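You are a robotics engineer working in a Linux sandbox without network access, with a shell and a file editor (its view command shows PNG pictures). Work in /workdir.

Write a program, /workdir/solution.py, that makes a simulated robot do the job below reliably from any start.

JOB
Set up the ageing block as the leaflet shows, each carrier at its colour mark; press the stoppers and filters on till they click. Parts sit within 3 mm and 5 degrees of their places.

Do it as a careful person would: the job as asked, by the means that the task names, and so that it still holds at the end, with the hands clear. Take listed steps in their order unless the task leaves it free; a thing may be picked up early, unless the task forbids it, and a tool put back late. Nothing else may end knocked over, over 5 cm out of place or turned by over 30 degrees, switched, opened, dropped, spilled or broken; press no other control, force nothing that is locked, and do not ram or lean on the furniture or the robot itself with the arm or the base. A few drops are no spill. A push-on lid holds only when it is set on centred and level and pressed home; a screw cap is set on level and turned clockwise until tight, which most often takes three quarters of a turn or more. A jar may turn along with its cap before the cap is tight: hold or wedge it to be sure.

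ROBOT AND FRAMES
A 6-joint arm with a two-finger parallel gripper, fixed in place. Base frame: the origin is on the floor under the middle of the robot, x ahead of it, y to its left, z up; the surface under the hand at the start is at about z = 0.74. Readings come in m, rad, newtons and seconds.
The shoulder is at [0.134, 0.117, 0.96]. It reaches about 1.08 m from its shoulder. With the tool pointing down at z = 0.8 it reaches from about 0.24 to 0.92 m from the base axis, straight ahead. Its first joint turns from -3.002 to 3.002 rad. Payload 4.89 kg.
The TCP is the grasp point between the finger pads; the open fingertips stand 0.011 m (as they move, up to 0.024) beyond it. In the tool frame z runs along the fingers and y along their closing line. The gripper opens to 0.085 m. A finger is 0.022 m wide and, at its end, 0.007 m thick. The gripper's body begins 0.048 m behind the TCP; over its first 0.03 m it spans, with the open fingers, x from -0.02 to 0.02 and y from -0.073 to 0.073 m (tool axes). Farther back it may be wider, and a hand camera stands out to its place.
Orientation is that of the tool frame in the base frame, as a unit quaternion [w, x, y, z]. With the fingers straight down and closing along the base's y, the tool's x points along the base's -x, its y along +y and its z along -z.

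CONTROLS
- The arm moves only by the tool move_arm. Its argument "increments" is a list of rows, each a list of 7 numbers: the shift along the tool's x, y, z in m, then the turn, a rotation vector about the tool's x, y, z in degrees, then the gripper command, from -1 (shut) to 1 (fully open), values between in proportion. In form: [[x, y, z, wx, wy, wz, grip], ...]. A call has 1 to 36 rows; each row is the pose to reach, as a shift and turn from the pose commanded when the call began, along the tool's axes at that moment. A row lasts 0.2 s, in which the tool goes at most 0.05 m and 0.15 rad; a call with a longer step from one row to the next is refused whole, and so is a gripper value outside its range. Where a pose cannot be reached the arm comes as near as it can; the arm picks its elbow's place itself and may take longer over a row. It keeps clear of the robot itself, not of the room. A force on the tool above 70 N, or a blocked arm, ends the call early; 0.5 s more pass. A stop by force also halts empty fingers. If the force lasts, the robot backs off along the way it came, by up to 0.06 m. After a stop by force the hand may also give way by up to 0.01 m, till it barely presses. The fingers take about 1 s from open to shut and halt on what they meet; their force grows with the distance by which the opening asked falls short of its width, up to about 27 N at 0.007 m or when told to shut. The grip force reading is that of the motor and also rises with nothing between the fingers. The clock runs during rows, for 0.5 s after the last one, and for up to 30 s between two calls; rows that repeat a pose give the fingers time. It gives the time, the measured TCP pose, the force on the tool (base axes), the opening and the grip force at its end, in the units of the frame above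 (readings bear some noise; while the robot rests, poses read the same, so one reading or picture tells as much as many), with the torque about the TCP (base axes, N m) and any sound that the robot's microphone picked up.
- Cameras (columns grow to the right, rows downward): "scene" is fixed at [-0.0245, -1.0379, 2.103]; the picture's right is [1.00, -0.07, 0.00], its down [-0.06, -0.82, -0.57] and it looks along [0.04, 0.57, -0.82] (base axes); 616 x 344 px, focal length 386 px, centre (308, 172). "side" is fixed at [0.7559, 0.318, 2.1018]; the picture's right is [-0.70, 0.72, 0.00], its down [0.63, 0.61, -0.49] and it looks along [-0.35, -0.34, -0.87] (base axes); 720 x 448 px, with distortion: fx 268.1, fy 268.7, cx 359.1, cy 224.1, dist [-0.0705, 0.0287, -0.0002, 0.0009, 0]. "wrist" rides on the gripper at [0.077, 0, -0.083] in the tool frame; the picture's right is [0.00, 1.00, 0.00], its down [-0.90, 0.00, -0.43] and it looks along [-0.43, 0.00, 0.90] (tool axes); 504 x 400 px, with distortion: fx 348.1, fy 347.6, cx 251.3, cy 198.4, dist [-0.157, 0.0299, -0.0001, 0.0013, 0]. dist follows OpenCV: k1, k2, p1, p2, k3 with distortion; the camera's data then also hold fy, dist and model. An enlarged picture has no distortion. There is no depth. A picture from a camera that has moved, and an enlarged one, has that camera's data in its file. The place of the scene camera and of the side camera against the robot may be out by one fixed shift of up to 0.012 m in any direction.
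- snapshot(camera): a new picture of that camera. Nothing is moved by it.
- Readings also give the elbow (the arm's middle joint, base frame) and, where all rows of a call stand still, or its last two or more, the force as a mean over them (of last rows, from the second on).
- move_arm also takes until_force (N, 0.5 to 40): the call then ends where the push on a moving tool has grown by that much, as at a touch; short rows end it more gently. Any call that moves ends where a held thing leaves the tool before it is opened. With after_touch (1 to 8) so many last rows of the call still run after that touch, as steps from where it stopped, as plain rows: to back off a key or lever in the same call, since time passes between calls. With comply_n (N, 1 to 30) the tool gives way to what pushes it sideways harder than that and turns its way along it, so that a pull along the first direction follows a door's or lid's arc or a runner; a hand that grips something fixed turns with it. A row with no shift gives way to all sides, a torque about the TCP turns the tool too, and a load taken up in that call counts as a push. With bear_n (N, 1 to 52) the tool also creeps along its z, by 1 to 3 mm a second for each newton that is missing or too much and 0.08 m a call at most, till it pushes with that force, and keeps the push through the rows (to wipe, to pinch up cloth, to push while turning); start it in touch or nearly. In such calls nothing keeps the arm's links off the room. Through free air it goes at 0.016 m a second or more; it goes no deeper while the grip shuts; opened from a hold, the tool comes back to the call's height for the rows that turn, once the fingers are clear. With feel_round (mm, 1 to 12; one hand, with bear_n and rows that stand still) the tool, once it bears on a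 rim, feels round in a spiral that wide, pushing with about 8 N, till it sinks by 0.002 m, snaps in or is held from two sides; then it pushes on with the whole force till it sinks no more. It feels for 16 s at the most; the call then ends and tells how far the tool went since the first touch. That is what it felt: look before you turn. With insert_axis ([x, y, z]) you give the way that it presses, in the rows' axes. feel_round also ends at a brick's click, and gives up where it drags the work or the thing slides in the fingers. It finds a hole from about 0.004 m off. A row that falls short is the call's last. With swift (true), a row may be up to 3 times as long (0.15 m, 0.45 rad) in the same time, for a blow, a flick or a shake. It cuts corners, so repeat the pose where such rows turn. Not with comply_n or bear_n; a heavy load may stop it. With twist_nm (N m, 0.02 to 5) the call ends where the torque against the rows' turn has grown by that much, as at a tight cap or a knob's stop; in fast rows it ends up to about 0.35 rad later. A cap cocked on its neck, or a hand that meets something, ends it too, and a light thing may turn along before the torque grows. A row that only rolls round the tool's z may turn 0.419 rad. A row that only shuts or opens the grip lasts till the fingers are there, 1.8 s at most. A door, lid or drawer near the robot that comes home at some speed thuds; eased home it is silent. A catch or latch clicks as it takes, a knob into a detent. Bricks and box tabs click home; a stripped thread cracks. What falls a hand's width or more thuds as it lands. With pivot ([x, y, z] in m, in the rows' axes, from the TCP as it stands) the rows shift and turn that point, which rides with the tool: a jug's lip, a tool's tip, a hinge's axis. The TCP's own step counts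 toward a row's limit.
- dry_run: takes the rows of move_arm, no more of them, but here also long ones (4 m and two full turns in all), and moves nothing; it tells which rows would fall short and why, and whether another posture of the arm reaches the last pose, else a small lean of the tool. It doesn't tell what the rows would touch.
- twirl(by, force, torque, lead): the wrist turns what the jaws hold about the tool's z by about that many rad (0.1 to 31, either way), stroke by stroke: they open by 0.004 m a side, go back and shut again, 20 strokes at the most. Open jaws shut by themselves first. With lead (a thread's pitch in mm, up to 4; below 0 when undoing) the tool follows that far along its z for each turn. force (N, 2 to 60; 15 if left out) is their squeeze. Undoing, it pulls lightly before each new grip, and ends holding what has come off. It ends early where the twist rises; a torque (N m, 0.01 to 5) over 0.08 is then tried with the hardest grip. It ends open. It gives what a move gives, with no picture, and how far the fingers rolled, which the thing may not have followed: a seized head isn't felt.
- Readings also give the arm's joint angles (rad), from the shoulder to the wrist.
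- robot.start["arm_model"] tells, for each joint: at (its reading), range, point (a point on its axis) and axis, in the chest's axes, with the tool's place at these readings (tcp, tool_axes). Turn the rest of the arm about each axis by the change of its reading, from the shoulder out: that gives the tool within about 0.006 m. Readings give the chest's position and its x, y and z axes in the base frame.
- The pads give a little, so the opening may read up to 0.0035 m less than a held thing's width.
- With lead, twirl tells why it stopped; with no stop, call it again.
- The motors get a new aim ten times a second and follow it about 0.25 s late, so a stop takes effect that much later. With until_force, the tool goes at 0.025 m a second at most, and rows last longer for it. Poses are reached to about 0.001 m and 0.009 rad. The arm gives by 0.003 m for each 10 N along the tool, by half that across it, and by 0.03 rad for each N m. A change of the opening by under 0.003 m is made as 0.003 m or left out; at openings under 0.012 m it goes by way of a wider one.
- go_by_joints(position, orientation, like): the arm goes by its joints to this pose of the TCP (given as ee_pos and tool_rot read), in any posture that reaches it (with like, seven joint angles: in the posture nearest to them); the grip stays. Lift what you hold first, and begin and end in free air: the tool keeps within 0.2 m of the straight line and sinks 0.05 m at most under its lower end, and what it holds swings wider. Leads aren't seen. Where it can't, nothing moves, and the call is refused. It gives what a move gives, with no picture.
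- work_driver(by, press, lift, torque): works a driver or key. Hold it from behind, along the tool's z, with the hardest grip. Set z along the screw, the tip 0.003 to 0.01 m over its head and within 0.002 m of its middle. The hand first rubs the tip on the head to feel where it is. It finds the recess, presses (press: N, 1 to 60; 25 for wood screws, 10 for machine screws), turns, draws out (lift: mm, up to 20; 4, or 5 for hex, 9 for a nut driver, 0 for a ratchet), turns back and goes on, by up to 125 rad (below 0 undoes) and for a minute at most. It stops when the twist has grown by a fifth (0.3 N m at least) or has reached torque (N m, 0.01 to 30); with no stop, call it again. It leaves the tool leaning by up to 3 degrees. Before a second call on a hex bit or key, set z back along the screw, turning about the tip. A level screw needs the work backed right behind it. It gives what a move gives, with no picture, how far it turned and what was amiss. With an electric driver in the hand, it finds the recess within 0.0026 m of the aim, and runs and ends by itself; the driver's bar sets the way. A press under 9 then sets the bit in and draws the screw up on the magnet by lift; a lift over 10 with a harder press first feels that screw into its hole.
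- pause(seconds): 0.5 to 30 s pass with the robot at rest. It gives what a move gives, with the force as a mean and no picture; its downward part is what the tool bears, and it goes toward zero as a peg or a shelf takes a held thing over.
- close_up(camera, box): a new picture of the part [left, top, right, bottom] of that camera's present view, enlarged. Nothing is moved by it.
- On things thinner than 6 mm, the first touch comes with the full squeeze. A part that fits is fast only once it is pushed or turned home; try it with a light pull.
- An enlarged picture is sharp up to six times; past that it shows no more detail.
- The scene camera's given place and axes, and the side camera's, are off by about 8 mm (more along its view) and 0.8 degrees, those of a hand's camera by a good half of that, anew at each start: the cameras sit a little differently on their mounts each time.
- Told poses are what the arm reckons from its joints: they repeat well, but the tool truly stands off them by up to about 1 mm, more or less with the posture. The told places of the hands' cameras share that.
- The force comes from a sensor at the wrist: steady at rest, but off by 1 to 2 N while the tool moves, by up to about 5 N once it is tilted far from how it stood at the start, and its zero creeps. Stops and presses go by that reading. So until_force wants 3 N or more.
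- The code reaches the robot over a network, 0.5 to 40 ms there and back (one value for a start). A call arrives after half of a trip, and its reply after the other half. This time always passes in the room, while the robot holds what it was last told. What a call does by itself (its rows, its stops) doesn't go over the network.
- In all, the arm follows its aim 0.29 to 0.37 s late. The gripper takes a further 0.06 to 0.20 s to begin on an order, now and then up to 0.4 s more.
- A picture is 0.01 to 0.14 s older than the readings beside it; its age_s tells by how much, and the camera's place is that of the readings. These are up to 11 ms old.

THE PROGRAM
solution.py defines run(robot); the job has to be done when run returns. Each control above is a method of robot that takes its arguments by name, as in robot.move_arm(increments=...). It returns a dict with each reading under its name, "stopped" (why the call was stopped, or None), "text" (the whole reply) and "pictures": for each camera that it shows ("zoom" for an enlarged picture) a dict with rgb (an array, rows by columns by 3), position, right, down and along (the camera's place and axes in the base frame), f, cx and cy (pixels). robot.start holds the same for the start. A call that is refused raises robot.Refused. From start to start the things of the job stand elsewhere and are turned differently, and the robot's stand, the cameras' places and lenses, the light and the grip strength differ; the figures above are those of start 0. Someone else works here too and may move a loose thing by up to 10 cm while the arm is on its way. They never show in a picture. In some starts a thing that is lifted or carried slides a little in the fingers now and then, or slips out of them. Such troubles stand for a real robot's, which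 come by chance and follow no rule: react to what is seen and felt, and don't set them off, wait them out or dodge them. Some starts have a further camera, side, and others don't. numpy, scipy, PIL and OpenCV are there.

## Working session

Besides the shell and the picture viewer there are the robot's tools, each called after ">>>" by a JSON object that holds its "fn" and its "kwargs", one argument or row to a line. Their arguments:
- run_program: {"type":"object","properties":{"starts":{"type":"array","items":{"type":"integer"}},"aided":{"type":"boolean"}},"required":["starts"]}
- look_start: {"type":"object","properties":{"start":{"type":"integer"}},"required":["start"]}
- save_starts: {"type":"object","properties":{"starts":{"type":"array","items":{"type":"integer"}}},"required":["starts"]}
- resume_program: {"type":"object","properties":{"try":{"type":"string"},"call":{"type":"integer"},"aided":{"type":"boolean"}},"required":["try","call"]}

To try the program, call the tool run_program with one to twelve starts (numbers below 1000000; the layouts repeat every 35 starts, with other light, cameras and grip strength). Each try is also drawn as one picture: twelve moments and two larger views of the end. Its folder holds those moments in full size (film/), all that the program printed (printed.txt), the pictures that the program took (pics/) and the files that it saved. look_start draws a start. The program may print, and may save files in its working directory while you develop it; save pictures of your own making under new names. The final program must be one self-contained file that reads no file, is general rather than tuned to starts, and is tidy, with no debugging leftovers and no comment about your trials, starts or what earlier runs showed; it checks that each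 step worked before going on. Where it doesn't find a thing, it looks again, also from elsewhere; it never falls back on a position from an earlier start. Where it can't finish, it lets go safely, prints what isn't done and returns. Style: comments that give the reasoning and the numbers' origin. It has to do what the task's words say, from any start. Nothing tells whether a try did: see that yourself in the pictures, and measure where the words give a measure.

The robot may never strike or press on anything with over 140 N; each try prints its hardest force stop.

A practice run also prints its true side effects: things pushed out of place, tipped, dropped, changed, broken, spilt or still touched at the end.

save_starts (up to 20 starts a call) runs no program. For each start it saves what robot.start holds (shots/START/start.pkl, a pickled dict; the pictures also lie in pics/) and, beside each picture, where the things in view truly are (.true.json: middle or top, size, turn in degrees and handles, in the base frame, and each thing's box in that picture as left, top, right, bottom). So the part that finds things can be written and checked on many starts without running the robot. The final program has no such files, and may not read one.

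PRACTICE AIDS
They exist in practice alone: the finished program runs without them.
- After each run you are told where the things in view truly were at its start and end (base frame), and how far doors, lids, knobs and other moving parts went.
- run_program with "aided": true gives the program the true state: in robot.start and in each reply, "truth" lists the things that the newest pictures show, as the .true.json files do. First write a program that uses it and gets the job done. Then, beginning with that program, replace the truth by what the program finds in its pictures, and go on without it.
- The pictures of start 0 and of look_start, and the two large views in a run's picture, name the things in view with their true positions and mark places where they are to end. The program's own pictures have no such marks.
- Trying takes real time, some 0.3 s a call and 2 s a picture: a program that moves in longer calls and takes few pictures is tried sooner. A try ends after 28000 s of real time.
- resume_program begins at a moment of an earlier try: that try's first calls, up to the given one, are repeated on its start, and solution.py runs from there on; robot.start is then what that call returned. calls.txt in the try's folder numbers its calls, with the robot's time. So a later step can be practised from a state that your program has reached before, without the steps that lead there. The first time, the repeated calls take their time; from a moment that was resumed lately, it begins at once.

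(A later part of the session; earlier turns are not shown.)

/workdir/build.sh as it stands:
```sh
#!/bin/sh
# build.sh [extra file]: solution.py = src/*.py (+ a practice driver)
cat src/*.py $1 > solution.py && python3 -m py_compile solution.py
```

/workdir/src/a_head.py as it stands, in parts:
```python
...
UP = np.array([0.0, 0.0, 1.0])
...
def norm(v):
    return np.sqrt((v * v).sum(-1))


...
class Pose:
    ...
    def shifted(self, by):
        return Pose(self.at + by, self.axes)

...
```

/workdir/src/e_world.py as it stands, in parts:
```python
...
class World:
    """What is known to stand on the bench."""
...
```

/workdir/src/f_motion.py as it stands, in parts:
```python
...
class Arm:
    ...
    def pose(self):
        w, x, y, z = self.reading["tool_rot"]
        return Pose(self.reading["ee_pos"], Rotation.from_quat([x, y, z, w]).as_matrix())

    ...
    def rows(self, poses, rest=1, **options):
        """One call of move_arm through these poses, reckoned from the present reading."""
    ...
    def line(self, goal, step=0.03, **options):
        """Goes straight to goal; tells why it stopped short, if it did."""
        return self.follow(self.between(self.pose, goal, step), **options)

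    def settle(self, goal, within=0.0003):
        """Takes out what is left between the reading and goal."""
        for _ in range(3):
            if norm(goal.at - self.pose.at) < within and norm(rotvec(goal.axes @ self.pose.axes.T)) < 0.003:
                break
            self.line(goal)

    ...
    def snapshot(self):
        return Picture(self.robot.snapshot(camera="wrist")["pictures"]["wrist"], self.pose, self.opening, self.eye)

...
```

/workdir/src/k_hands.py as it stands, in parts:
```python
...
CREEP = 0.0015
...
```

```bash
cd /workdir && cat src/k_hands.py; cat dev.py edit.py show.py
```

```text
# ---------------------------------------------------------------- taking and setting down

# A push (N) that tells a touch from the 1 to 2 N by which the reading is off in motion.
TOUCH = 4.0
# Rows this long (m) take the tool along at 7.5 mm/s; a stop takes 0.35 s, and so comes some 9 N late.
CREEP = 0.0015


def holding(arm):
    """Whether the fingers still stand as wide as the part; the pads give by up to 0.0035 m."""
    return arm.held is not None and abs(arm.opening - (arm.grip.width - arm.held.kind.give - 0.001)) < 0.004 + arm.held.kind.give


def take(arm, part, plan, rise):
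    """Grips a part as planned and lifts it by rise."""
    world, kind = arm.world, part.kind
    arm.set_fingers(plan.grip.width + 2 * GAPE)
    above = plan.pick.shifted(0.05 * UP)
    arm.travel(above)
    # It may have been moved while the arm was on its way.
    picture = arm.close_up(extent(kind, part.pose), 0.008)
    pose, shares = fit_part(world, part, part.pose, [picture], (0.002, 0.001), (0.001, 0.001, 0.0003, 0, 0, 0.01))
    note("hover", part, shares, apart(kind, pose, part.pose), picture.shows(extent(kind, pose)).mean(), picture=picture)
    if picture.shows(extent(kind, pose)).mean() > 0.3 and (shares[0] < 0.3 or apart(kind, pose, part.pose) > 0.004):
        raise Trouble(f"the {part} is no longer where it was")
    arm.line(plan.pick, until_force=TOUCH)
    if norm(arm.pose.at - plan.pick.at) > 0.003:
        note("blocked", arm.pose.at - plan.pick.at, arm.reading["stopped"])
        arm.line(above)
        raise Trouble(f"the fingers met something on the way to the {part}")
    arm.set_fingers(0)
    # The pads centre the part and square it up, which leaves only its spin to be taken over.
    seen = arm.pose.inverse() * part.pose
    arm.held, arm.grip = part, plan.grip
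    arm.hold = Pose(seen.at - (seen(kind.handles[0] * UP * 0) - plan.grip.hold.at) * (0, 1, 0), frame(plan.grip.hold.axis, seen.axes[:, 1]))
    note("grip", part, arm.opening, plan.grip.width, plan.grip.lean, arm.force)
    if not holding(arm):
        arm.held = None
        arm.set_fingers(plan.grip.width + 2 * GAPE)
        arm.line(above)
        raise Trouble(f"the fingers didn't get hold of the {part}")
    part.pose = None
    if arm.line(arm.pose.shifted(rise * UP), until_force=15) or not holding(arm):
        raise Trouble(f"the {part} didn't come up ({arm.reading['stopped']})")


def release(arm):
    """Opens the fingers a little and draws them up and off the part."""
    part = arm.held
    part.pose = arm.pose * arm.hold
    arm.held = None
    arm.set_fingers(max(arm.grip.width, arm.opening) + 2 * GAPE)
    arm.line(arm.pose.shifted(0.05 * UP), step=0.01)
    return part


def sight_held(arm):
    """Measures how the part sits between the pads; it may have slid or swung. Returns by how much."""
    kind, tool, hold = arm.held.kind, arm.pose, arm.hold
    picture = arm.close_up(extent(kind, tool * hold), 0.01)
    # The steps are taken across the part in the pads' plane, along the closing line and along the part.
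    axes = frame(hold.axis, np.array([0, 1.0, 0]))
    squash = min(arm.opening / (arm.grip.width - 0.0005), 1) if kind.give else 1
    handle = hold.inverse()(tip_depth(arm.opening) * UP - 0.008 * UP)[2] * UP

    def moved(x):
        pivot = Pose(hold(handle), hold.axes).nudged(np.concatenate([axes @ x[:3], axes @ x[3:]]))
        return Pose(pivot(-handle), pivot.axes)

    def fit(start):
        def outline(x, _):
            points, tangents, seen = kind.outline(moved(start + x), tool.inverse()(picture.camera.at))
            return tool(points * (1, squash, 1)), tangents @ tool.axes.T, seen

        x, _, shares = fit_outline(outline, (0.003, 0.0015, 0.003, 0.01, 0.1, 0.3), [picture], (0.003, 0.002, 0.001, 0.0005))
        return shares[0] - 3 * norm((start + x)[:3]), start + x

    share, x = fit(np.zeros(6))
    first = share, x
    for across, along, pitch in grid((-0.005, 0, 0.005), (-0.005, 0, 0.005, -0.01), (-0.2, 0, 0.2)):
        other = fit(np.array([across, 0, along, 0, pitch, 0]))
        if other[0] > share + 0.03:
            share, x = other
    arm.hold = moved(x)
    note("held", arm.held, share, x[:3] * 1000, np.degrees(x[3:]), "first", first[0], picture=picture, curves=[kind.outline(tool * arm.hold, picture.camera.at)])
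    if share < 0.35:
        arm.hold = hold
        raise Trouble(f"the {arm.held} can't be made out in the fingers")
    return apart(kind, hold, arm.hold)


def placing(arm, goal, rise, keyed=False):
    """The best pose of the tool that brings the held part to goal: (cost, pose)."""
    options = Options(arm.world, arm.held, goal, rise, only=Grip(arm.hold, arm.grip.width, 0.0))
    options.weigh(0)
    costs = options.cost[0] + 0.5 * np.abs(options.q[0] - arm.joints) @ EFFORT
    costs[keyed & (np.abs(np.sin(SPINS)) > 0.01)] = np.inf
    return costs.min(), options.tool(0, costs.argmin())


def lower(arm, goal, beyond, force=TOUCH):
    """Goes down to goal and up to beyond past it, creeping near it, till the part is borne."""
    above = goal.shifted(0.005 * UP)
    if arm.pose.at[2] > above.at[2] and arm.line(above, step=0.004, until_force=force):
        return True
    return bool(arm.line(goal.shifted(-beyond * UP), step=CREEP, until_force=force))


def set_down(arm, tool):
    """Sets the held part down, the tool being at this pose when it rests."""
    arm.travel(tool.shifted(0.05 * UP))
    lower(arm, tool, 0.012)
    note("set down", arm.held, (arm.pose.at - tool.at) * 1000, arm.reading["stopped"])
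    return release(arm)


def put_aside(arm):
    """Gets rid of the held part at a free place, in any way that it can rest there."""
    world, part = arm.world, arm.held
    cost, tool = min([placing(arm, halt, 0.05) for halt in halts(world, part, 180)] + [(np.inf, None)],
                     key=lambda pair: pair[0])
    if not np.isfinite(cost):
        # No pose suits, so it is lowered as it hangs, till it touches.
        spot = free_spots(world, part)[0]
        spheres = arm.load()
        low = (arm.pose(spheres[:, :3])[:, 2] - spheres[:, 3]).min()
        middle = (arm.pose * arm.hold).at
        tool = arm.pose.shifted(spot - (middle[0], middle[1], min(low, arm.lowest(arm.joints[None])[0])))
    return set_down(arm, tool)


# ---------------------------------------------------------------- seating

def sight_target(arm, socket):
    """Where the camera now sees the mouth that the held part has to enter, and where it is to end.

    Held part and mouth are seen from the same place, so the arm's and the camera's errors drop out."""
    world, kind, block = arm.world, arm.held.kind, arm.world.fixtures[BLOCK]
    seat = socket.seat(block, kind)
    carrier = socket.parts.get(CARRIER)
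    if carrier:
        picture = arm.close_up(carrier.pose(np.outer((0.03, CARRIER.half), UP)), 0.02)
    else:
        picture = arm.close_up(block(grid(np.clip(socket.x + np.array([-0.06, 0.06]), -0.115, 0.115), (-0.03, 0.03), (0,))), 0.008)
    for low, high, radius in () if kind.glass else kind.solids:
        picture.cover((arm.pose * arm.hold)(np.vstack([circle((0, 0, z), radius + 0.0005, 16)[0] for z in (low, high)])))
    if carrier:
        pose, shares = fit_part(world, carrier, carrier.pose, [picture], (0.002, 0.001, 0.0005),
                                (0.001, 0.001, 0.0003, 0.003, 0.003, 0.01))
        shift = pose(CARRIER.half * UP) - carrier.pose(CARRIER.half * UP)
        mouth = pose(CARRIER.half * UP)
        curves = [CARRIER.outline(pose, picture.camera.at)]
    else:
        pose, shares = fit_fixture(BLOCK, block, [picture], (0.002, 0.001, 0.0005), height=0.0003)
        shift = socket.seat(pose, kind).at - seat.at
        mouth = shift + (socket.parts[TUBE].pose(TUBE.half * UP) if TUBE in socket.parts else seat.at)
        curves = [BLOCK.outline(pose)]
    note("target", shares, shift * 1000, (mouth - seat.at)[:2] * 1000, picture=picture, curves=curves)
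    if shares[0] < 0.35 or norm(shift) > 0.004:
        return None
    return np.array([*mouth[:2], seat.at[2] + kind.sink]), seat.at + shift * (1, 1, 0)


def insert(arm, tool, mouth, end, feel):
    """Slides the held part in at mouth and down to end, places of its middle. Tells whether it is home."""
    kind = arm.held.kind

    def with_part_at(at):
        return Pose(at - tool.axes @ arm.hold.at, tool.axes)

    def left():
        return (arm.pose * arm.hold).at[2] - end[2]

    over = with_part_at(mouth + 0.004 * UP)
    arm.clicked = False
    if arm.line(over, step=0.005, until_force=TOUCH):
        return False
    arm.settle(over)
    # Once it is 0.01 m in, it is guided, and may drift over to the bore's middle.
    inside = with_part_at(mouth - min(0.01, kind.sink / 2) * UP)
    if arm.line(inside, step=CREEP, until_force=TOUCH + 2) and not arm.clicked:
        note("rim", left(), arm.force)
        if not feel:
            return False
        arm.rows([arm.pose], rest=3, bear_n=8, feel_round=4, insert_axis=[float(v) for v in -UP @ arm.pose.axes])
        note("felt", left(), arm.reading["text"][:400])
        if left() > kind.sink - 0.004:
            return False
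        end = np.array([*(arm.pose * arm.hold).at[:2], end[2]])
    home = with_part_at(end)
    for force in (TOUCH + 2, 10, 15) + (22, 30) * kind.clicks:
        stopped = lower(arm, home, 0.002 + 0.0003 * force + 0.006, force)
        note("push", force, left() * 1000, arm.force, arm.opening, arm.clicked, stopped)
        if arm.clicked if kind.clicks else left() < 0.003:
            return left() < 0.004
    return False


def seat_held(arm, socket):
    """Brings the held part into its socket and lets go of it there."""
    world, part, kind = arm.world, arm.held, arm.held.kind
    misses = 0
    for _ in range(8):
        seat = socket.seat(world.fixtures[BLOCK], kind)
        cost, tool = placing(arm, seat, kind.sink + HOVER, kind is CARRIER)
        if not np.isfinite(cost):
            raise Trouble(f"the {part} can't be seated as it is held")
        arm.travel(tool.shifted((kind.sink + HOVER) * UP))
        if sight_held(arm) > 0.006:
            continue
        target = sight_target(arm, socket)
        if target is None:
            refind_block(arm)
            continue
        cost, tool = placing(arm, seat, kind.sink + HOVER, kind is CARRIER)
        if not np.isfinite(cost) or angle(tool.axes[:, 1], arm.pose.axes[:, 1]) > 25:
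            continue
        if insert(arm, tool, *target, feel=misses > 0):
            return release(arm)
        if not holding(arm):
            raise Trouble(f"the {part} slipped out of the fingers")
        misses += 1
        rise = seat.at[2] + kind.sink + HOVER - (arm.pose * arm.hold).at[2]
        if arm.line(arm.pose.shifted(rise * UP), until_force=15) or misses > 2:
            break
    raise Trouble(f"the {part} doesn't go home")


def refind_block(arm):
    """Finds the block anew after it has been moved."""
    block = find_block(arm)
    pictures = []
    for side in (-1, 1):
        overlook(arm, bearing(block.at) + side * 0.15, min(norm(block.at[:2] - SHOULDER[:2]) - 0.15, 0.66), 1.22, 7)
        pictures.append(arm.close_up(block(BLOCK.points), 0.02))
    block, shares = fit_fixture(BLOCK, block, pictures)
    note("block", block.at, shares)
    if shares.max() > 0.5:
        arm.world.move_block(block)


def sits(arm, part, socket):
    """Checks from close by that a part sits at its place, within the job's 3 mm and 5 degrees."""
    world, kind = arm.world, part.kind
    seat, tried = socket.seat(world.fixtures[BLOCK], kind), []
    for _ in range(2):
        pictures, sights = close_views(arm, part, seat, tried)
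        tried += sights
        pose, shares = fit_part(world, part, Pose(seat.at, frame(UP, part.pose.axes[:, 1])), pictures)
        spin = min(angle(pose.axes[:, 1], sign * seat.axes[:, 1]) for sign in (-1, 1)) * (kind is CARRIER)
        note("sits", part, shares, (pose.at - seat.at) * 1000, angle(pose.axis, UP), spin, picture=pictures[0], curves=[kind.outline(pose, pictures[0].camera.at)])
        if shares.mean() > 0.45:
            part.pose = pose
            return norm(pose.at - seat.at) < 0.003 and angle(pose.axis, UP) < 4 and spin < 3.5
    part.pose = None
    return False
import glob,pickle,json,time,sys
for _f in sorted(glob.glob('/workdir/src/*.py')): exec(compile(open(_f).read(),_f,'exec'))
np.set_printoptions(precision=4,suppress=True,linewidth=170)
def draw(pic,curves,sc=1,label=''):
    im=cv2.resize(pic.rgb[:,:,::-1].copy(),None,fx=sc,fy=sc,interpolation=cv2.INTER_CUBIC)
    for pts,col in curves:
        for u in pic.project(np.reshape(pts,(-1,3))):
            u=(u+0.5)*sc-0.5
            if np.abs(u).max()<5000: cv2.circle(im,(int(round(u[0]*8)),int(round(u[1]*8))),6,col,-1,cv2.LINE_AA,3)
    if label: cv2.putText(im,label,(3,14),0,0.45,(0,255,255),1)
    return im
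def mont(ims,cols,out='pics/m.png',sc=1):
    h=max(i.shape[0] for i in ims); w=max(i.shape[1] for i in ims); rows=(len(ims)+cols-1)//cols
    M=np.zeros((rows*h,cols*w,3),np.uint8)
    for k,i in enumerate(ims): M[k//cols*h:k//cols*h+i.shape[0],k%cols*w:k%cols*w+i.shape[1]]=i if i.ndim==3 else i[...,None]
    if sc!=1: M=cv2.resize(M,None,fx=sc,fy=sc,interpolation=cv2.INTER_AREA)
    cv2.imwrite(out,M)
NAMES={'ageing tube':TUBE,'bored stopper':STOPPER,'air filter':FILTER,'dial thermometer':THERMOMETER,'specimen carrier':CARRIER}
def mkpic(r,eye): return Picture(r['data'],Pose(r['at'],r['axes']),r['opening'],eye)
def data(s):
    D=pickle.load(open(sorted(glob.glob(f'/workdir/runs/*_start{s}/data.pkl'))[-1],'rb'))
    for k in ('cal','far','near'): D[k]=[mkpic(r,D['eye']) for r in D[k]]
    D['close']=[(t,[mkpic(r,D['eye']) for r in p]) for t,p in D['close']]; D['block']=Pose(*D['block'])
    return D
def have(): return sorted({int(f.split('start')[1].split('/')[0]) for f in glob.glob('/workdir/runs/*/data.pkl')})
def tpose(t):
    "pose from truth (yaw convention: axis leans toward yaw-90?)"
    return Pose(t['centre'],tilted(t['tilt'],np.radians(t['yaw'])))
def topview(points,mid,truth=()):
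    ch=Chart(SHOULDER+0.72*level(mid),mid,(1.0,1.5),0.003)
    im=np.zeros(ch.shape+(3,),np.uint8)
    p=points[np.argsort(points[:,2])]; c=np.round(ch.cells(p)).astype(int); ok=((c>=0)&(c<ch.shape)).all(1)
    col=cv2.applyColorMap(np.clip((p[ok,2]-0.74)/0.3*255,0,255).astype(np.uint8)[:,None],cv2.COLORMAP_TURBO)[:,0]
    im[c[ok,0],c[ok,1]]=col
    for t in truth:
        if t['name'] in NAMES: cv2.circle(im,tuple(np.round(ch.cells(np.array(t['centre']))).astype(int)[::-1].tolist()),7,(255,255,255),1)
    return np.ascontiguousarray(im[::-1,::-1])
import os
def true_parts(D):
    "Parts fitted from truth + close views"
    out=[]
    for t,P in D['close']:
        k=NAMES[t['name']]; best=None
        for dy in ((0,) if t['tilt']<3 or t['tilt']>177 else (0,90,180,270)):
            p0=Pose(t['centre'],tilted(t['tilt'],np.radians(t['yaw']+dy)))
            x,dev,sh=fit_outline(lambda x,pic:k.outline(p0.nudged(x),pic.camera.at),[.003]*3+[.05]*3,P,(.003,.002,.001,.0006))
            if best is None or sh.sum()>best[0]: best=sh.sum(),p0.nudged(x)
        out.append((t['name'],best[1].at,best[1].axes,t['tilt']))
    return out
def cached(s):
    f=f'/workdir/cache/{s}.pkl'
    if not os.path.exists(f):
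        os.makedirs('/workdir/cache',exist_ok=True)
        D=data(s); w=World(); w.fixtures[BLOCK]=D['block']; find_boards(w,D['far']+D['near'])
        pickle.dump(dict(fix={k.name:(p.at,p.axes) for k,p in w.fixtures.items()},cloud=stereo_cloud([D['far'],D['near']]).astype(np.float32),parts=true_parts(D)),open(f,'wb'))
    C=pickle.load(open(f,'rb')); w=World()
    for fx in (BLOCK,TUBE_BOARD,CARRIER_BOARD): w.fixtures[fx]=Pose(*C['fix'][fx.name])
    w.parts=[Part(NAMES[n],Pose(a,b)) for n,a,b,_ in C['parts']]
    return w,C['cloud'].astype(float)
def note(*a,**k): pass
def sub(p,*pairs):
    p='/workdir/src/'+p if '/' not in p else p
    s=open(p).read()
    for a,b in pairs:
        assert s.count(a)==1,(p,a,s.count(a))
        s=s.replace(a,b)
    open(p,'w').write(s)
def between(p,a,b,new):
    p='/workdir/src/'+p if '/' not in p else p
    s=open(p).read(); i=s.index(a); j=s.index(b,i) if b else len(s)
    open(p,'w').write(s[:i]+new+s[j:])
import sys,cv2,numpy as np,glob
# show.py run(s) n n n ... ; run as 013_4 ; [-s scale] [-c cols]
a=sys.argv[1:]; sc=1.0; cols=4; ims=[]; d=None
while a:
    x=a.pop(0)
    if x=='-s': sc=float(a.pop(0))
    elif x=='-c': cols=int(a.pop(0))
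    elif '_' in x: r,s=x.split('_'); d=f'runs/{int(r):03d}_start{s}'
    else:
        im=cv2.imread(f'{d}/n{int(x):03d}.jpg'); cv2.putText(im,d[5:],(3,390),0,.5,(0,255,255)); ims.append(cv2.resize(im,None,fx=sc,fy=sc,interpolation=cv2.INTER_CUBIC if sc>1 else cv2.INTER_AREA))
h,w=ims[0].shape[:2]; cols=min(cols,len(ims)); M=np.zeros(((len(ims)+cols-1)//cols*h,cols*w,3),np.uint8)
for k,i in enumerate(ims): M[k//cols*h:k//cols*h+h,k%cols*w:k%cols*w+w]=i[:h,:w]
cv2.imwrite('pics/m.png',M)
```

```bash
cd /workdir && ls runs | tail -12 && cut -c1-170 runs/014_start4/log.txt 2>/dev/null | head -5; cut -c1-170 runs/014_start1/log.txt | sed -n 1,175p
```

```text
011_start31
011_start32
011_start33
011_start34
012_start4
013_start4
014_start0
014_start1
014_start2
014_start3
014_start5
014_start6
87 candidate carrier 0.6686 [ 0.814 -0.297  0.823] 
110 inspect carrier 0.8937 [ 0.816 -0.296  0.823] 0.1737 0.003482 
110 candidate carrier 0.7578 [ 0.815 -0.366  0.822] 
124 inspect carrier 0.8687 [ 0.816 -0.366  0.823] 0.1934 0.00219 
124 candidate carrier 0.5975 [ 0.815 -0.437  0.823] 
137 inspect carrier 0.8674 [ 0.816 -0.436  0.823] 0.1751 0.002875 
137 candidate filter 1.087 [ 0.641 -0.446  0.752] 
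149 inspect filter 1.254 [ 0.642 -0.446  0.752] 0.08451 0.001544 
149 candidate filter 1.158 [ 0.724 -0.512  0.761] 
158 inspect filter 1.266 [ 0.726 -0.512  0.76 ] 0.3656 0.002247 
158 candidate filter 1.088 [ 0.78  -0.523  0.759] 
167 inspect filter 1.221 [ 0.78  -0.522  0.76 ] 0.445 0.001847 
167 candidate stopper 1.046 [0.643 0.243 0.755] 
181 inspect stopper 1.057 [0.643 0.245 0.754] 0.2151 0.001793 
181 candidate stopper 1.228 [0.654 0.078 0.756] 
190 inspect stopper 1.028 [0.654 0.079 0.754] 0.1876 0.002459 
190 candidate stopper 1.203 [ 0.69  -0.08   0.755] 
200 inspect stopper 1.08 [ 0.691 -0.079  0.754] 0.1169 0.00233 
200 candidate tube 0.9245 [ 0.685 -0.177  0.795] 
212 inspect tube 0.9742 [ 0.684 -0.177  0.795] 0.1487 0.001147 
212 candidate tube 0.9235 [0.7   0.014 0.795] 
227 inspect tube 1.009 [0.699 0.014 0.795] 0.07237 0.001081 
227 candidate tube 0.8978 [0.914 0.045 0.792] 
242 inspect tube 0.9695 [0.912 0.045 0.795] 0.1573 0.004745 
242 candidate thermometer 0.4368 [ 0.637 -0.3    0.748] 
255 inspect thermometer 0.5522 [ 0.639 -0.299  0.75 ] 82.31 0.004612 
262 inspect thermometer 0.5855 [ 0.639 -0.299  0.749] 80.94 0.002289 
262 plan thermometer 6.355 False 90 11.75 9 
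269 hover thermometer [0.469] 0.0004832 1 [n001]
274 grip thermometer 0.0283 0.029 90 [-0.9 -0.3  0.8] 
288 set down thermometer [ 0.206  0.047 -0.12 ] stopped in row 7: the force on the tool changed by as much as was asked; the commanded pose now lies on the row's line, as
298 inspect thermometer 0.6412 [0.731 0.223 0.757] 79.76 0.003904 
304 inspect thermometer 0.647 [0.73  0.223 0.757] 79.54 0.0002016 
304 plan thermometer 2.493 True -30 49.54 30 
316 hover thermometer [0.779] 0.001064 1 [n002]
320 grip thermometer 0.0283 0.029 -30 [ 0.   2.2 -1.1] 
332 held thermometer 0.7226 [-4.769  1.673  3.208] [ 0.042  1.445 -0.272] first 0.6802 [n003]
334 held thermometer 0.7371 [ 0.983  0.06  -0.372] [-0.265 -0.108 -2.654] first 0.7371 [n004]
334 target [0.867] [0.479 0.582 0.067] [0.479 0.582] [n005]
341 rim 0.04784 [-0.4  1.1 -0.1] 
344 held thermometer 0.7321 [ 0.56  -0.142 -0.223] [-0.084 -0.098 -0.582] first 0.7321 [n006]
344 target [0.896] [0.73  0.428 0.087] [0.73  0.428] [n007]
351 rim 0.04775 [-0.3  1.5  0.3] 
363 !! None stopped in row 4: it sank and bears again, or is held from two sides; the commanded pose is now the measured one [ 0.807 -0.202  0.851] 0.0283 
363 felt 0.002636 time: 362.7
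ee_pos: [0.8068, -0.2022, 0.8505]
tool_rot: [0.254, 0.275, 0.924, -0.076]
contact_force: [-0.6, 1.0, 0.4]
mean force: [-0.53, 1.19, 4.92]
moment: [-0.15, -0.13, -0.02]
opening: 0.0283
grasp_force: 40.7
joint angles: [-0.412, 0.71, 0.0, 1.635, 2.876, 1.656, 0.145]
elbow: [0.3171, -0.1041, 1.282]
joints allow a turn about the tool's z of: [2.793, -3.142]
the tool went since the first tou 
364 push 6 2.65 [-0.5  0.9  0.2] 0.0283 False True 
373 sits thermometer [0.851 0.923] [-1.532  0.898  0.944] 2.039 0 [n008]
381 inspect tube 0.976 [0.912 0.045 0.795] 0.1593 0.0001004 
381 plan tube 0.1044 True 7.5 7.617 7.5 
387 hover tube [0.546] 0.0007881 1 [n009]
391 grip tube 0.032 0.032 7.5 [ 0.1 -0.1  0.4] 
397 held tube 0.63 [ 0.281  1.44  -0.275] [-0.791 -0.22  -0.303] first 0.63 [n010]
397 target [0.936] [-0.25   0.295 -0.054] [-0.25   0.295] [n011]
410 push 6 0.853 [-0.3  0.   0.5] 0.032 False True 
421 sits tube [0.665 0.685] [ 0.314 -0.213  0.874] 0.3851 0 [n012]
431 inspect tube 0.9961 [ 0.684 -0.176  0.796] 0.07555 0.00071 
431 plan tube 0.4954 True 15 15.07 15 
438 hover tube [0.554] 0.0007032 1 [n013]
443 grip tube 0.032 0.032 15 [-0.5 -0.9  0.5] 
450 held tube 0.7441 [ 1.486  1.33  -6.2  ] [-0.943  1.034  7.723] first 0.7441 [n014]
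452 held tube 0.7219 [ 0.252  0.013 -0.743] [-0.438  0.05   0.275] first 0.7219 [n015]
452 target [0.936] [ 0.114 -0.295 -0.052] [ 0.114 -0.295] [n016]
465 push 6 -5.474 [-1.  -0.7  1.9] 0.032 False True 
482 sits tube [0.575 0.731] [0.016 0.157 1.077] 0.6781 0 [n017]
489 inspect tube 0.999 [0.699 0.014 0.796] 0.1239 0.0004282 
489 plan tube 0.05317 True 0 0.1239 1.479e-06 
495 hover tube [0.524] 0.0004784 1 [n018]
499 grip tube 0.032 0.032 0 [-0.1 -0.1  0.3] 
507 held tube 0.5591 [ 0.14   1.133 -0.147] [-0.665 -0.017  0.014] first 0.5591 [n019]
507 target [0.85] [ 0.233  0.55  -0.035] [0.233 0.55 ] [n020]
520 push 6 1.198 [-0.2 -0.8  0.8] 0.032 False True 
535 sits tube [0.522 0.82 ] [0.238 1.653 1.2  ] 1.212 0 [n021]
541 inspect carrier 0.9798 [ 0.816 -0.366  0.823] 0.1126 0.0006111 
541 plan carrier 0.1269 True 7.5 7.477 7.5 
546 hover carrier [0.664] 0.0004244 1 [n022]
550 grip carrier 0.0075 0.008 7.5 [-0.5 -0.9  0.6] 
557 held carrier 0.6693 [-0.732  1.628  2.274] [-0.279 -0.41  -1.316] first 0.636 [n023]
557 target [0.976] [-0.111 -0.363 -0.038] [-0.149 -0.461] [n024]
572 push 6 2.732 [-0.3 -0.4  1.4] 0.0075 False True 
584 sits carrier [0.516 0.538] [-0.14  -0.398  0.381] 0.05389 0.4896 [n025]
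591 inspect carrier 0.8986 [ 0.816 -0.436  0.823] 0.2293 0.0004301 
591 plan carrier 0.6446 True 15 14.99 15 
603 hover carrier [0.665] 0.0003223 1 [n026]
608 grip carrier 0.0081 0.008 15 [-1.3  0.4  0.8] 
619 held carrier 0.6148 [ 3.018  0.385 -0.356] [-0.166  0.134  7.819] first 0.4788 [n027]
619 target [0.923] [ 0.018 -0.182 -0.061] [-0.029  0.622] [n028]
635 push 6 0.546 [-0.1 -0.8  0.5] 0.0081 False True 
651 sits carrier [0.429 0.47 ] [-0.736 -0.679  1.037] 0.5817 3.591 [n029]
665 sits carrier [0.539 0.457] [-1.237  0.337  1.176] 0.2669 0.3008 [n030]
671 inspect carrier 1.012 [ 0.816 -0.296  0.823] 0.08641 0.0004136 
671 plan carrier 0.0162 True 0 0.08641 1.479e-06 
676 hover carrier [0.685] 0.0004581 1 [n031]
681 grip carrier 0.0081 0.008 0 [-0.8 -1.1  0.5] 
686 held carrier 0.6596 [ 0.902  1.428 -0.306] [-0.231 -0.067 -1.554] first 0.6596 [n032]
686 target [0.881] [ 0.115 -0.038 -0.044] [0.556 0.469] [n033]
703 push 6 0.8351 [-0.5 -0.2  1. ] 0.0081 False True 
714 sits carrier [0.528 0.477] [-0.688  0.338  0.911] 0.1249 0.9016 [n034]
732 inspect stopper 1.038 [0.654 0.079 0.754] 0.187 0.0003967 
732 plan stopper 0.9759 True 7.5 7.375 7.5 
739 hover stopper [0.932] 0.000553 1 [n035]
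744 grip stopper 0.0276 0.036 7.5 [-0.6 -0.2  2.8] 
749 held stopper 0.7151 [0.309 1.298 1.709] [ 0.013  1.112 -0.167] first 0.7151 [n036]
749 target [0.663] [0.043 0.306 0.002] [-0.146 -0.043] [n037]
757 rim 0.05527 [-0.2 -0.1  0.8] 
760 held stopper 0.7601 [-0.619  0.268  0.755] [-0.007  0.877  0.046] first 0.7601 [n038]
760 target [0.637] [-0.     0.32   0.001] [-0.19  -0.028] [n039]
768 rim 0.05619 [-0.5 -0.1  1.2] 
774 !! None stopped in row 4: it sank and bears again, or is held from two sides; the commanded pose is now the measured one [ 0.819 -0.036  0.892] 0.0333 
774 felt 0.003327 time: 773.5
ee_pos: [0.8192, -0.0359, 0.8925]
tool_rot: [-0.054, 0.063, 0.997, 0.002]
contact_force: [-0.3, -0.8, 1.4]
mean force: [-0.41, -0.38, 2.2]
moment: [0.09, -0.03, 0.02]
opening: 0.0333
grasp_force: 41.0
joint angles: [-0.22, 0.787, 0.0, 1.084, 1.765, 1.581, -0.094]
elbow: [0.3549, -0.0586, 1.2601]
joints allow a turn about the tool's z of: [3.142, -2.967]
the tool went since the first to 
775 push 6 3.327 [-0.3 -0.8  1.2] 0.0333 False True 
777 push 10 3.396 [-0.4 -0.5  1.7] 0.0333 False True 
779 push 15 3.296 [-0.5 -0.5  2.5] 0.0333 False True 
781 !! snap stopped in row 11: the force on the tool changed by as much as was asked; the commanded pose now lies on the row's line, as far along as the tool got [ 0.82  
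781 push 22 1.677 [-0.5 -0.3  2.7] 0.0333 True True 
791 sits stopper [0.818 0.805] [0.446 0.258 0.677] 0.2408 0 [n040]
808 inspect stopper 1.04 [0.643 0.244 0.754] 0.2542 0.0004838 
808 plan stopper 1.654 True 7.5 7.265 7.5 
816 hover stopper [0.912] 0.0009634 1 [n041]
821 grip stopper 0.0281 0.036 7.5 [-0.2 -0.3  0.1] 
828 held stopper 0.7486 [-1.257  1.826  1.238] [ 0.028  0.337 -0.112] first 0.7486 [n042]
828 target [0.531] [ 0.901 -0.415  0.021] [-0.271  0.265] [n043]
833 held stopper 0.6944 [ 0.885 -0.553  0.341] [ 0.01   0.11  -0.006] first 0.6944 [n044]
833 target [0.527] [0.352 0.073 0.007] [-0.82   0.753] [n045]
846 push 6 1.823 [0.5 0.1 1.1] 0.0333 False True 
848 push 10 1.823 [-0.5  0.   1.3] 0.0333 False True 
850 push 15 1.836 [-0.2 -0.1  1.6] 0.0333 False True 
852 !! snap stopped in row 11: the force on the tool changed by as much as was asked; the commanded pose now lies on the row's line, as far along as the tool got [ 0.824 
852 push 22 0.7225 [ 0.  -0.5  1.4] 0.0333 True True 
862 sits stopper [0.78  0.759] [ 0.24  -1.183  0.36 ] 0.4708 0 [n046]
868 inspect stopper 1.074 [ 0.691 -0.079  0.754] 0.1617 0.0002542 
868 plan stopper 0.9253 True 0 0.1617 1.479e-06 
877 hover stopper [0.884] 0.0005435 1 [n047]
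882 grip stopper 0.0273 0.036 0 [-0.2 -0.4  1.6] 
888 held stopper 0.778 [-2.018  1.883  0.776] [-0.019 -0.711 -0.101] first 0.778 [n048]
888 target [0.562] [ 0.543 -0.341  0.002] [-0.303  0.041] [n049]
901 push 6 1.339 [-0.3 -0.1  0.9] 0.0333 False True 
903 push 10 1.347 [ 0.  -0.4  1.5] 0.0333 False True 
905 push 15 1.35 [-0.9 -0.9  1.9] 0.0333 False True 
908 !! snap stopped in row 12: the force on the tool changed by as much as was asked; the commanded pose now lies on the row's line, as far along as the tool got [ 0.816 
908 push 22 0.04283 [-1.1 -0.3  2.8] 0.0333 True True 
920 sits stopper [0.778 0.759] [0.849 0.311 0.404] 0.4796 0 [n050]
930 inspect filter 1.264 [ 0.726 -0.512  0.76 ] 0.1449 0.0002708 
930 plan filter 0.02978 True 0 0.1449 1.479e-06 
936 hover filter [0.896] 0.0006564 1 [n051]
941 grip filter 0.0237 0.024 0 [-0.4  0.   0.6] 
948 held filter 0.7342 [ 1.142  1.412 -0.31 ] [-0.05   0.32   0.157] first 0.7342 [n052]
948 target [0.661] [1.29  0.296 0.052] [ 1.101 -0.053] [n053]
959 push 6 2.106 [-0.7 -0.2  1.3] 0.0237 False True 
960 push 10 2.092 [-0.5 -0.6  2.2] 0.0237 False True 
963 !! snap stopped in row 8: the force on the tool changed by as much as was asked; the commanded pose now lies on the row's line, as far along as the tool got [ 0.816 -
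963 push 15 0.6024 [-0.7 -0.9  1.2] 0.0237 True True 
973 sits filter [0.904 0.899] [ 0.706 -0.44   1.22 ] 0.2449 0 [n054]
982 inspect filter 1.252 [ 0.642 -0.445  0.752] 0.1465 0.000449 
```

```bash
cd /workdir && ls runs/014_start3 | grep -v '^n[0-9]' ; cat runs/014_start3/printed.txt | head -30; for s in 0 3 5 6; do echo == $s; grep -E "^[0-9]+ (rim|sits (carrier|stopper)|TROUBLE)" runs/014_start$s/log.txt | cut -c1-110; done
```

```text
calls.txt
film
film.png
log.txt
pics
printed.txt
solution.py
All is set up.
== 0
319 rim 0.04496 [ 0.2 -0.2  1.4] 
330 rim 0.0444 [0.1 0.  1.7] 
596 sits carrier [0.701 0.565] [-0.117  0.09   0.753] 0.07388 0.9941 [n023]
644 sits carrier [0.571 0.601] [-0.413 -0.24   0.718] 0.2422 0.4439 [n027]
691 sits carrier [0.616 0.446] [-0.207 -0.183  0.797] 0.1817 0.4093 [n031]
747 sits stopper [0.797 0.837] [0.321 0.305 0.116] 0.06269 0 [n035]
802 sits stopper [0.796 0.871] [ 0.66  -0.423 -0.25 ] 0.11 0 [n039]
857 sits stopper [0.774 0.807] [ 0.068 -0.413 -0.132] 0.1135 0 [n043]
== 3
309 rim 0.04492 [-1.4  2.1  2.6] 
319 rim 0.04459 [-1.4  2.3  2.7] 
582 sits carrier [0.65  0.619] [-0.554 -0.352  0.656] 0.1962 3.435 [n023]
631 sits carrier [0.581 0.613] [-0.73  -0.234  0.573] 0.0421 1.065 [n027]
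680 sits carrier [0.526 0.575] [-1.445 -0.083  0.936] 0.09517 0.08098 [n031]
717 rim 0.05466 [ 0.3 -0.2  1.3] 
732 rim 0.05454 [ 0.2 -0.3  0.5] 
754 sits stopper [0.82  0.871] [ 0.949 -0.656 -0.154] 0.06636 0 [n039]
788 rim 0.05269 [ 0.6 -0.3 -0.3] 
824 sits stopper [0.788 0.858] [ 0.131  0.143 -0.143] 0.1334 0 [n045]
874 rim 0.05598 [ 0.4 -0.4  0.7] 
885 rim 0.05602 [ 0.8 -0.1  1.2] 
911 sits stopper [0.832 0.826] [-1.636 -0.415 -0.308] 0.1532 0 [n061]
== 5
336 TROUBLE the thermometer didn't come up (stopped in row 2: the held thing left the tool; the commanded pose
494 rim 0.03829 [0.5 1.9 1.8] 
604 TROUBLE the tube doesn't go home 
664 TROUBLE the tube doesn't go home 
776 sits carrier [0.636 0.562] [-0.468  0.739  0.491] 0.04334 0.8822 [n045]
824 sits carrier [0.712 0.596] [-0.282 -0.238  0.667] 0.0209 2.873 [n049]
872 sits carrier [0.642 0.641] [0.674 0.971 0.907] 0.1934 2.531 [n053]
928 sits stopper [0.842 0.765] [ 0.224  0.299 -0.107] 0.2542 0 [n057]
944 TROUBLE the stopper is no longer where it was 
1044 rim 0.05233 [0.6 0.9 0.2] 
1056 rim 0.05287 [0.5 1.5 0.6] 
1078 sits stopper [0.847 0.794] [-0.057  0.03  -0.044] 0.4053 0 [n064]
1131 sits stopper [0.849 0.808] [-1.139  0.217 -0.21 ] 0.1665 0 [n068]
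== 6
496 sits carrier [0.571 0.664] [-0.956 -0.298  0.729] 0.1853 2.979 [n020]
549 sits carrier [0.518 0.47 ] [-0.242 -0.131  0.272] 0.06211 1.64 [n024]
597 sits carrier [0.533 0.586] [0.44  1.297 0.59 ] 0.1918 0.2392 [n028]
636 rim 0.05381 [0.9 0.6 2. ] 
647 rim 0.05769 [0.4 0.4 2.5] 
700 sits stopper [0.806 0.855] [ 0.204  1.567 -0.272] 0.1717 0 [n036]
734 rim 0.05365 [0.4 0.2 2.4] 
745 rim 0.05387 [-0.3  0.2  2.3] 
772 sits stopper [0.729 0.873] [-0.855 -0.76  -0.24 ] 0.3713 0 [n042]
801 rim 0.05286 [-0.3  0.3  2.5] 
839 sits stopper [0.859 0.834] [ 0.258 -0.883 -0.215] 1.053 0 [n048]
1479 TROUBLE the filter doesn't go home 
2129 TROUBLE the filter doesn't go home 
2778 TROUBLE the filter doesn't go home 
2954 TROUBLE the arm was stopped on its way (stopped in row 32: the held thing left the tool; the commanded po
3587 TROUBLE the filter doesn't go home 
```

```bash
cd /workdir && grep -n "feel" runs/014_start3/calls.txt | head -3 | cut -c1-400; sed -n 1,5p runs/014_start3/calls.txt | cut -c1-300; for s in 3 6; do echo == $s; grep -E "^[0-9]+ (rim|held stopper|target|grip stopper|!! None)" runs/014_start$s/log.txt | awk '$1>680 && $1<900 || ($1>600 && $1<830 && '$s'==6)' | cut -c1-190 | sed 's/stopped in row.*measured one//'; done
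```

```text
1 1.9 s move_arm
2 1.9 s snapshot
3 4.6 s move_arm
4 4.6 s snapshot
5 7.7 s move_arm
== 3
704 grip stopper 0.0272 0.036 0 [-0.1 -0.9  2. ] 
709 held stopper 0.7605 [ 0.186 -0.413  1.267] [ 0.008  0.97  -0.06 ] first 0.7605 [n033]
709 target [0.679] [-0.065  0.013 -0.007] [-0.876 -0.325] [n034]
717 rim 0.05466 [ 0.3 -0.2  1.3] 
720 held stopper 0.7734 [-1.47   0.551  1.905] [-0.08  -0.298 -0.162] first 0.7308 [n035]
720 target [0.74] [ 0.05   0.187 -0.006] [-0.76  -0.151] [n036]
724 held stopper 0.7823 [ 1.595  0.565 -1.947] [-0.013  0.435  0.04 ] first 0.7317 [n037]
724 target [0.746] [0.026 0.025 0.016] [-0.784 -0.313] [n038]
732 rim 0.05454 [ 0.2 -0.3  0.5] 
737 !! None  [ 0.724 -0.174  0.89 ] 0.0333 
773 grip stopper 0.0289 0.036 0 [-0.2 -0.1  3. ] 
779 held stopper 0.7876 [ 0.712  0.283 -0.214] [-0.04  -0.094 -0.015] first 0.7876 [n041]
779 target [0.652] [ 0.085  0.149 -0.005] [-0.681 -0.127] [n042]
788 rim 0.05269 [ 0.6 -0.3 -0.3] 
790 held stopper 0.7912 [-0.267 -0.438  1.243] [-0.09   0.036  0.036] first 0.7912 [n043]
790 target [0.642] [ 0.095 -0.231  0.006] [-0.671 -0.507] [n044]
840 grip stopper 0.0268 0.036 0 [-0.2 -0.2  0.6] 
846 held stopper 0.8221 [ 0.135 -0.345  1.216] [ 0.018 -0.844  0.12 ] first 0.791 [n047]
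846 target [0.611] [-0.118 -0.147 -0.004] [-1.666 -0.16 ] [n048]
849 held stopper 0.8182 [-1.296  0.665  0.846] [-0.025  0.573  0.039] first 0.8182 [n049]
849 target [0.712] [-0.53  -0.207 -0.007] [-2.079 -0.22 ] [n050]
852 held stopper 0.8034 [-0.005 -0.616  0.252] [0.024 0.242 0.044] first 0.8034 [n051]
852 target [0.68] [-0.179 -0.197  0.001] [-1.728 -0.211] [n052]
855 held stopper 0.7825 [ 0.138  0.82  -0.156] [-0.005  0.077 -0.004] first 0.7825 [n053]
855 target [0.716] [-0.204 -0.305 -0.002] [-1.753 -0.318] [n054]
858 held stopper 0.832 [-0.66  -0.793  1.254] [-0.023 -0.873 -0.125] first 0.7933 [n055]
858 target [0.612] [-0.191 -0.124 -0.008] [-1.74  -0.137] [n056]
867 held stopper 0.815 [ 2.416 -0.165 -0.446] [-0.005  0.923  0.02 ] first 0.815 [n057]
867 target [0.683] [0.159 0.013 0.008] [-1.389 -0.   ] [n058]
874 rim 0.05598 [ 0.4 -0.4  0.7] 
877 held stopper 0.8289 [ 0.235  0.134 -0.256] [0.011 0.113 0.035] first 0.8289 [n059]
877 target [0.775] [ 0.032 -0.094  0.012] [-1.517 -0.108] [n060]
885 rim 0.05602 [ 0.8 -0.1  1.2] 
891 !! None  [ 0.743 -0.292  0.89 ] 0.0333 
== 6
622 grip stopper 0.0297 0.036 0 [ 1.3 -0.2  3.7] 
628 held stopper 0.7602 [ 0.579 -0.487  0.671] [-0.005  0.08   0.001] first 0.7602 [n030]
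628 target [0.647] [ 0.207 -0.059  0.003] [-0.606 -0.553] [n031]
636 rim 0.05381 [0.9 0.6 2. ] 
639 held stopper 0.8233 [ 0.03   0.405 -0.316] [ 0.061  0.059 -0.014] first 0.8233 [n032]
639 target [0.457] [-0.623  0.044 -0.035] [-1.436 -0.45 ] [n033]
647 rim 0.05769 [0.4 0.4 2.5] 
667 held stopper 0.7926 [ 0.067 -0.279  0.209] [-0.031 -0.204 -0.054] first 0.7926 [n034]
667 target [0.578] [0.217 1.62  0.005] [-0.597  1.126] [n035]
720 grip stopper 0.0287 0.036 0 [0.5 0.1 3.7] 
726 held stopper 0.7792 [ 0.224 -0.039  0.583] [-0.184  0.953  1.218] first 0.7792 [n038]
726 target [0.666] [0.666 0.161 0.027] [ 0.474 -0.034] [n039]
734 rim 0.05365 [0.4 0.2 2.4] 
737 held stopper 0.7927 [-0.099  0.141  0.224] [-0.191  0.294  0.477] first 0.7927 [n040]
737 target [0.671] [0.668 0.364 0.028] [0.476 0.17 ] [n041]
745 rim 0.05387 [-0.3  0.2  2.3] 
750 !! None  [0.814 0.152 0.892] 0.0347 
788 grip stopper 0.0297 0.036 0 [0.9 0.4 3.7] 
793 held stopper 0.7303 [ 0.822  0.055 -0.056] [-0.085 -0.057 -0.118] first 0.7303 [n044]
793 target [0.679] [0.015 0.14  0.001] [0.21  1.381] [n045]
801 rim 0.05286 [-0.3  0.3  2.5] 
804 held stopper 0.7414 [ 0.459 -0.273 -0.049] [-0.04  -0.022 -0.01 ] first 0.7414 [n046]
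804 target [0.674] [0.102 0.111 0.008] [0.296 1.352] [n047]
864 target [0.288] [0.052 1.458 0.007] [-0.761  0.964] [n051]
```

```bash
cd /workdir && awk '$2>700 && $2<742' runs/014_start3/calls.txt | tr '\n' ';'; ls runs/014_start3/pics | tail -3; python3 show.py -c 3 14_3 33 34 35 14_6 30 31 38
```

```text
359 702.2 s move_arm;360 704.0 s move_arm;361 706.9 s move_arm;362 709.3 s move_arm;363 709.4 s close_up;364 709.9 s close_up;365 711.9 s move_arm;366 712.9 s move_arm;367 713.9 s move_arm;368 715.0 s move_arm;369 717.3 s move_arm;370 719.2 s move_arm;371 720.2 s move_arm;372 720.3 s close_up;373 720.9 s close_up;374 723.6 s move_arm;375 723.7 s close_up;376 724.2 s close_up;377 726.1 s move_arm;378 727.2 s move_arm;379 728.2 s move_arm;380 729.3 s move_arm;381 731.5 s move_arm;382 736.9 s move_arm;383 738.4 s move_arm;384 740.1 s move_arm;620_zoom.png
622_zoom.json
622_zoom.png
```

View /workdir/pics/m.png

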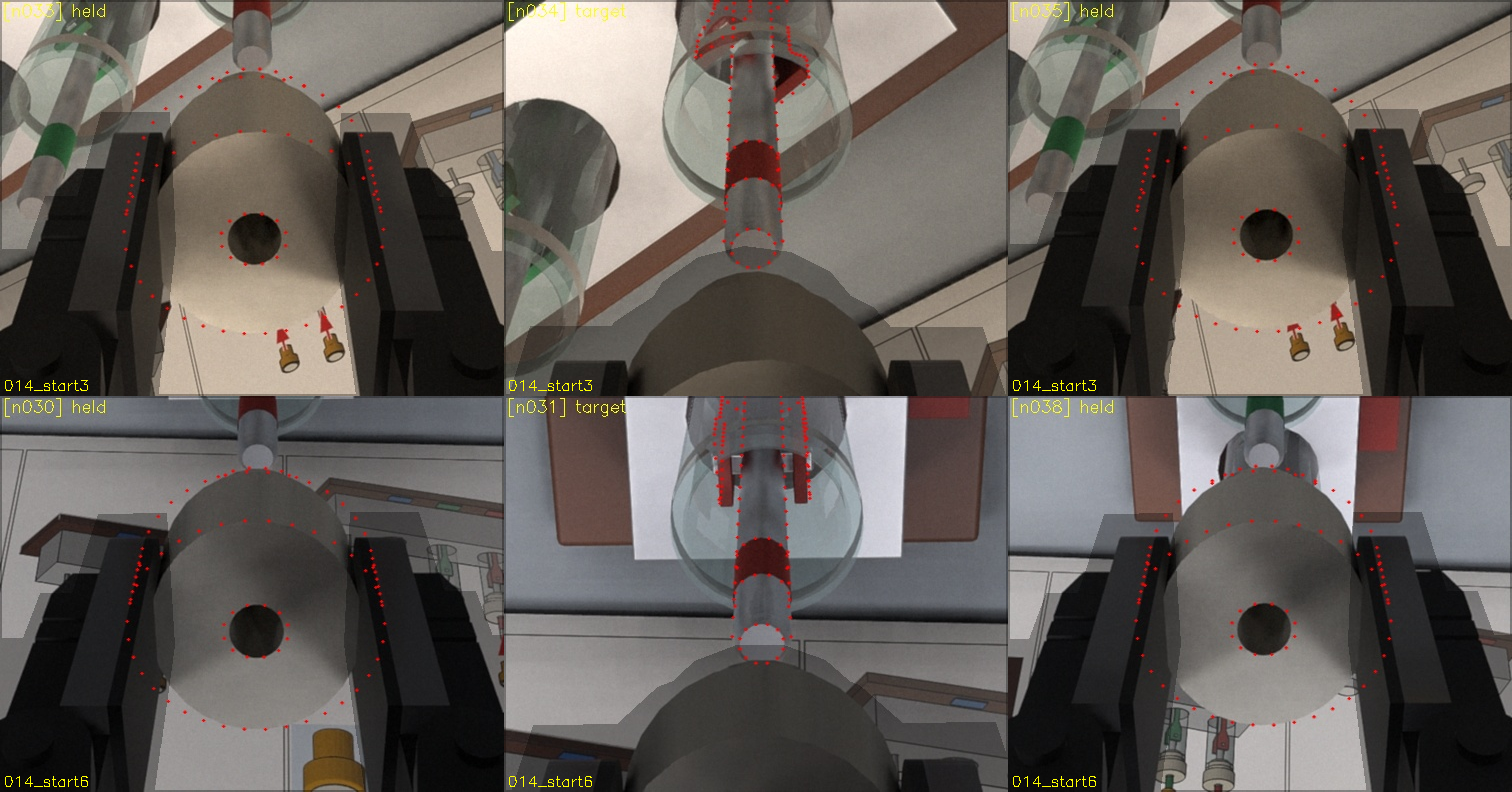

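```bash
cd /workdir && cat > drv/x.py <<'E'


def note(*a, **k): pass
def run(robot):
    np.set_printoptions(precision=2, suppress=True, linewidth=200)
    arm = Arm(robot, World()); arm.asked = 0.0
    over = arm.pose
    L = open("log.txt", "w")
    def yaw():
        r = robot.snapshot(camera="wrist")
        return [(t["yaw"], t["tilt"], t["centre"]) for t in r["truth"] if t["name"] == "specimen carrier" and norm(np.array(t["centre"][:2]) - over.at[:2]) < 0.02]
    print(yaw(), file=L)
    for asked in (0.0, 0.0325):
        arm.asked = asked; arm.rows([over], rest=6)
        print("asked", asked, arm.opening, arm.reading["grasp_force"], file=L)
        for dx, dy in ((0, 0), (-1, 0), (1, 0), (-2, 0), (2, 0), (0, 1), (0, -1), (-1, 1), (1, -1)):
            p = over.shifted(over.axes @ np.array([dx, dy, 0]) / 1000)
            arm.line(p); arm.settle(p)
            out = []
            s = arm.line(p.shifted(-0.016 * UP), step=CREEP, until_force=6)
            out.append((round((p.at[2] - arm.pose.at[2]) * 1000 - 4, 1), arm.opening, bool(s)))
            arm.line(p, step=0.004)
            print(dx, dy, out, arm.opening, yaw(), file=L, flush=True)
E
./build.sh drv/x.py
```

```text
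(no output)
```

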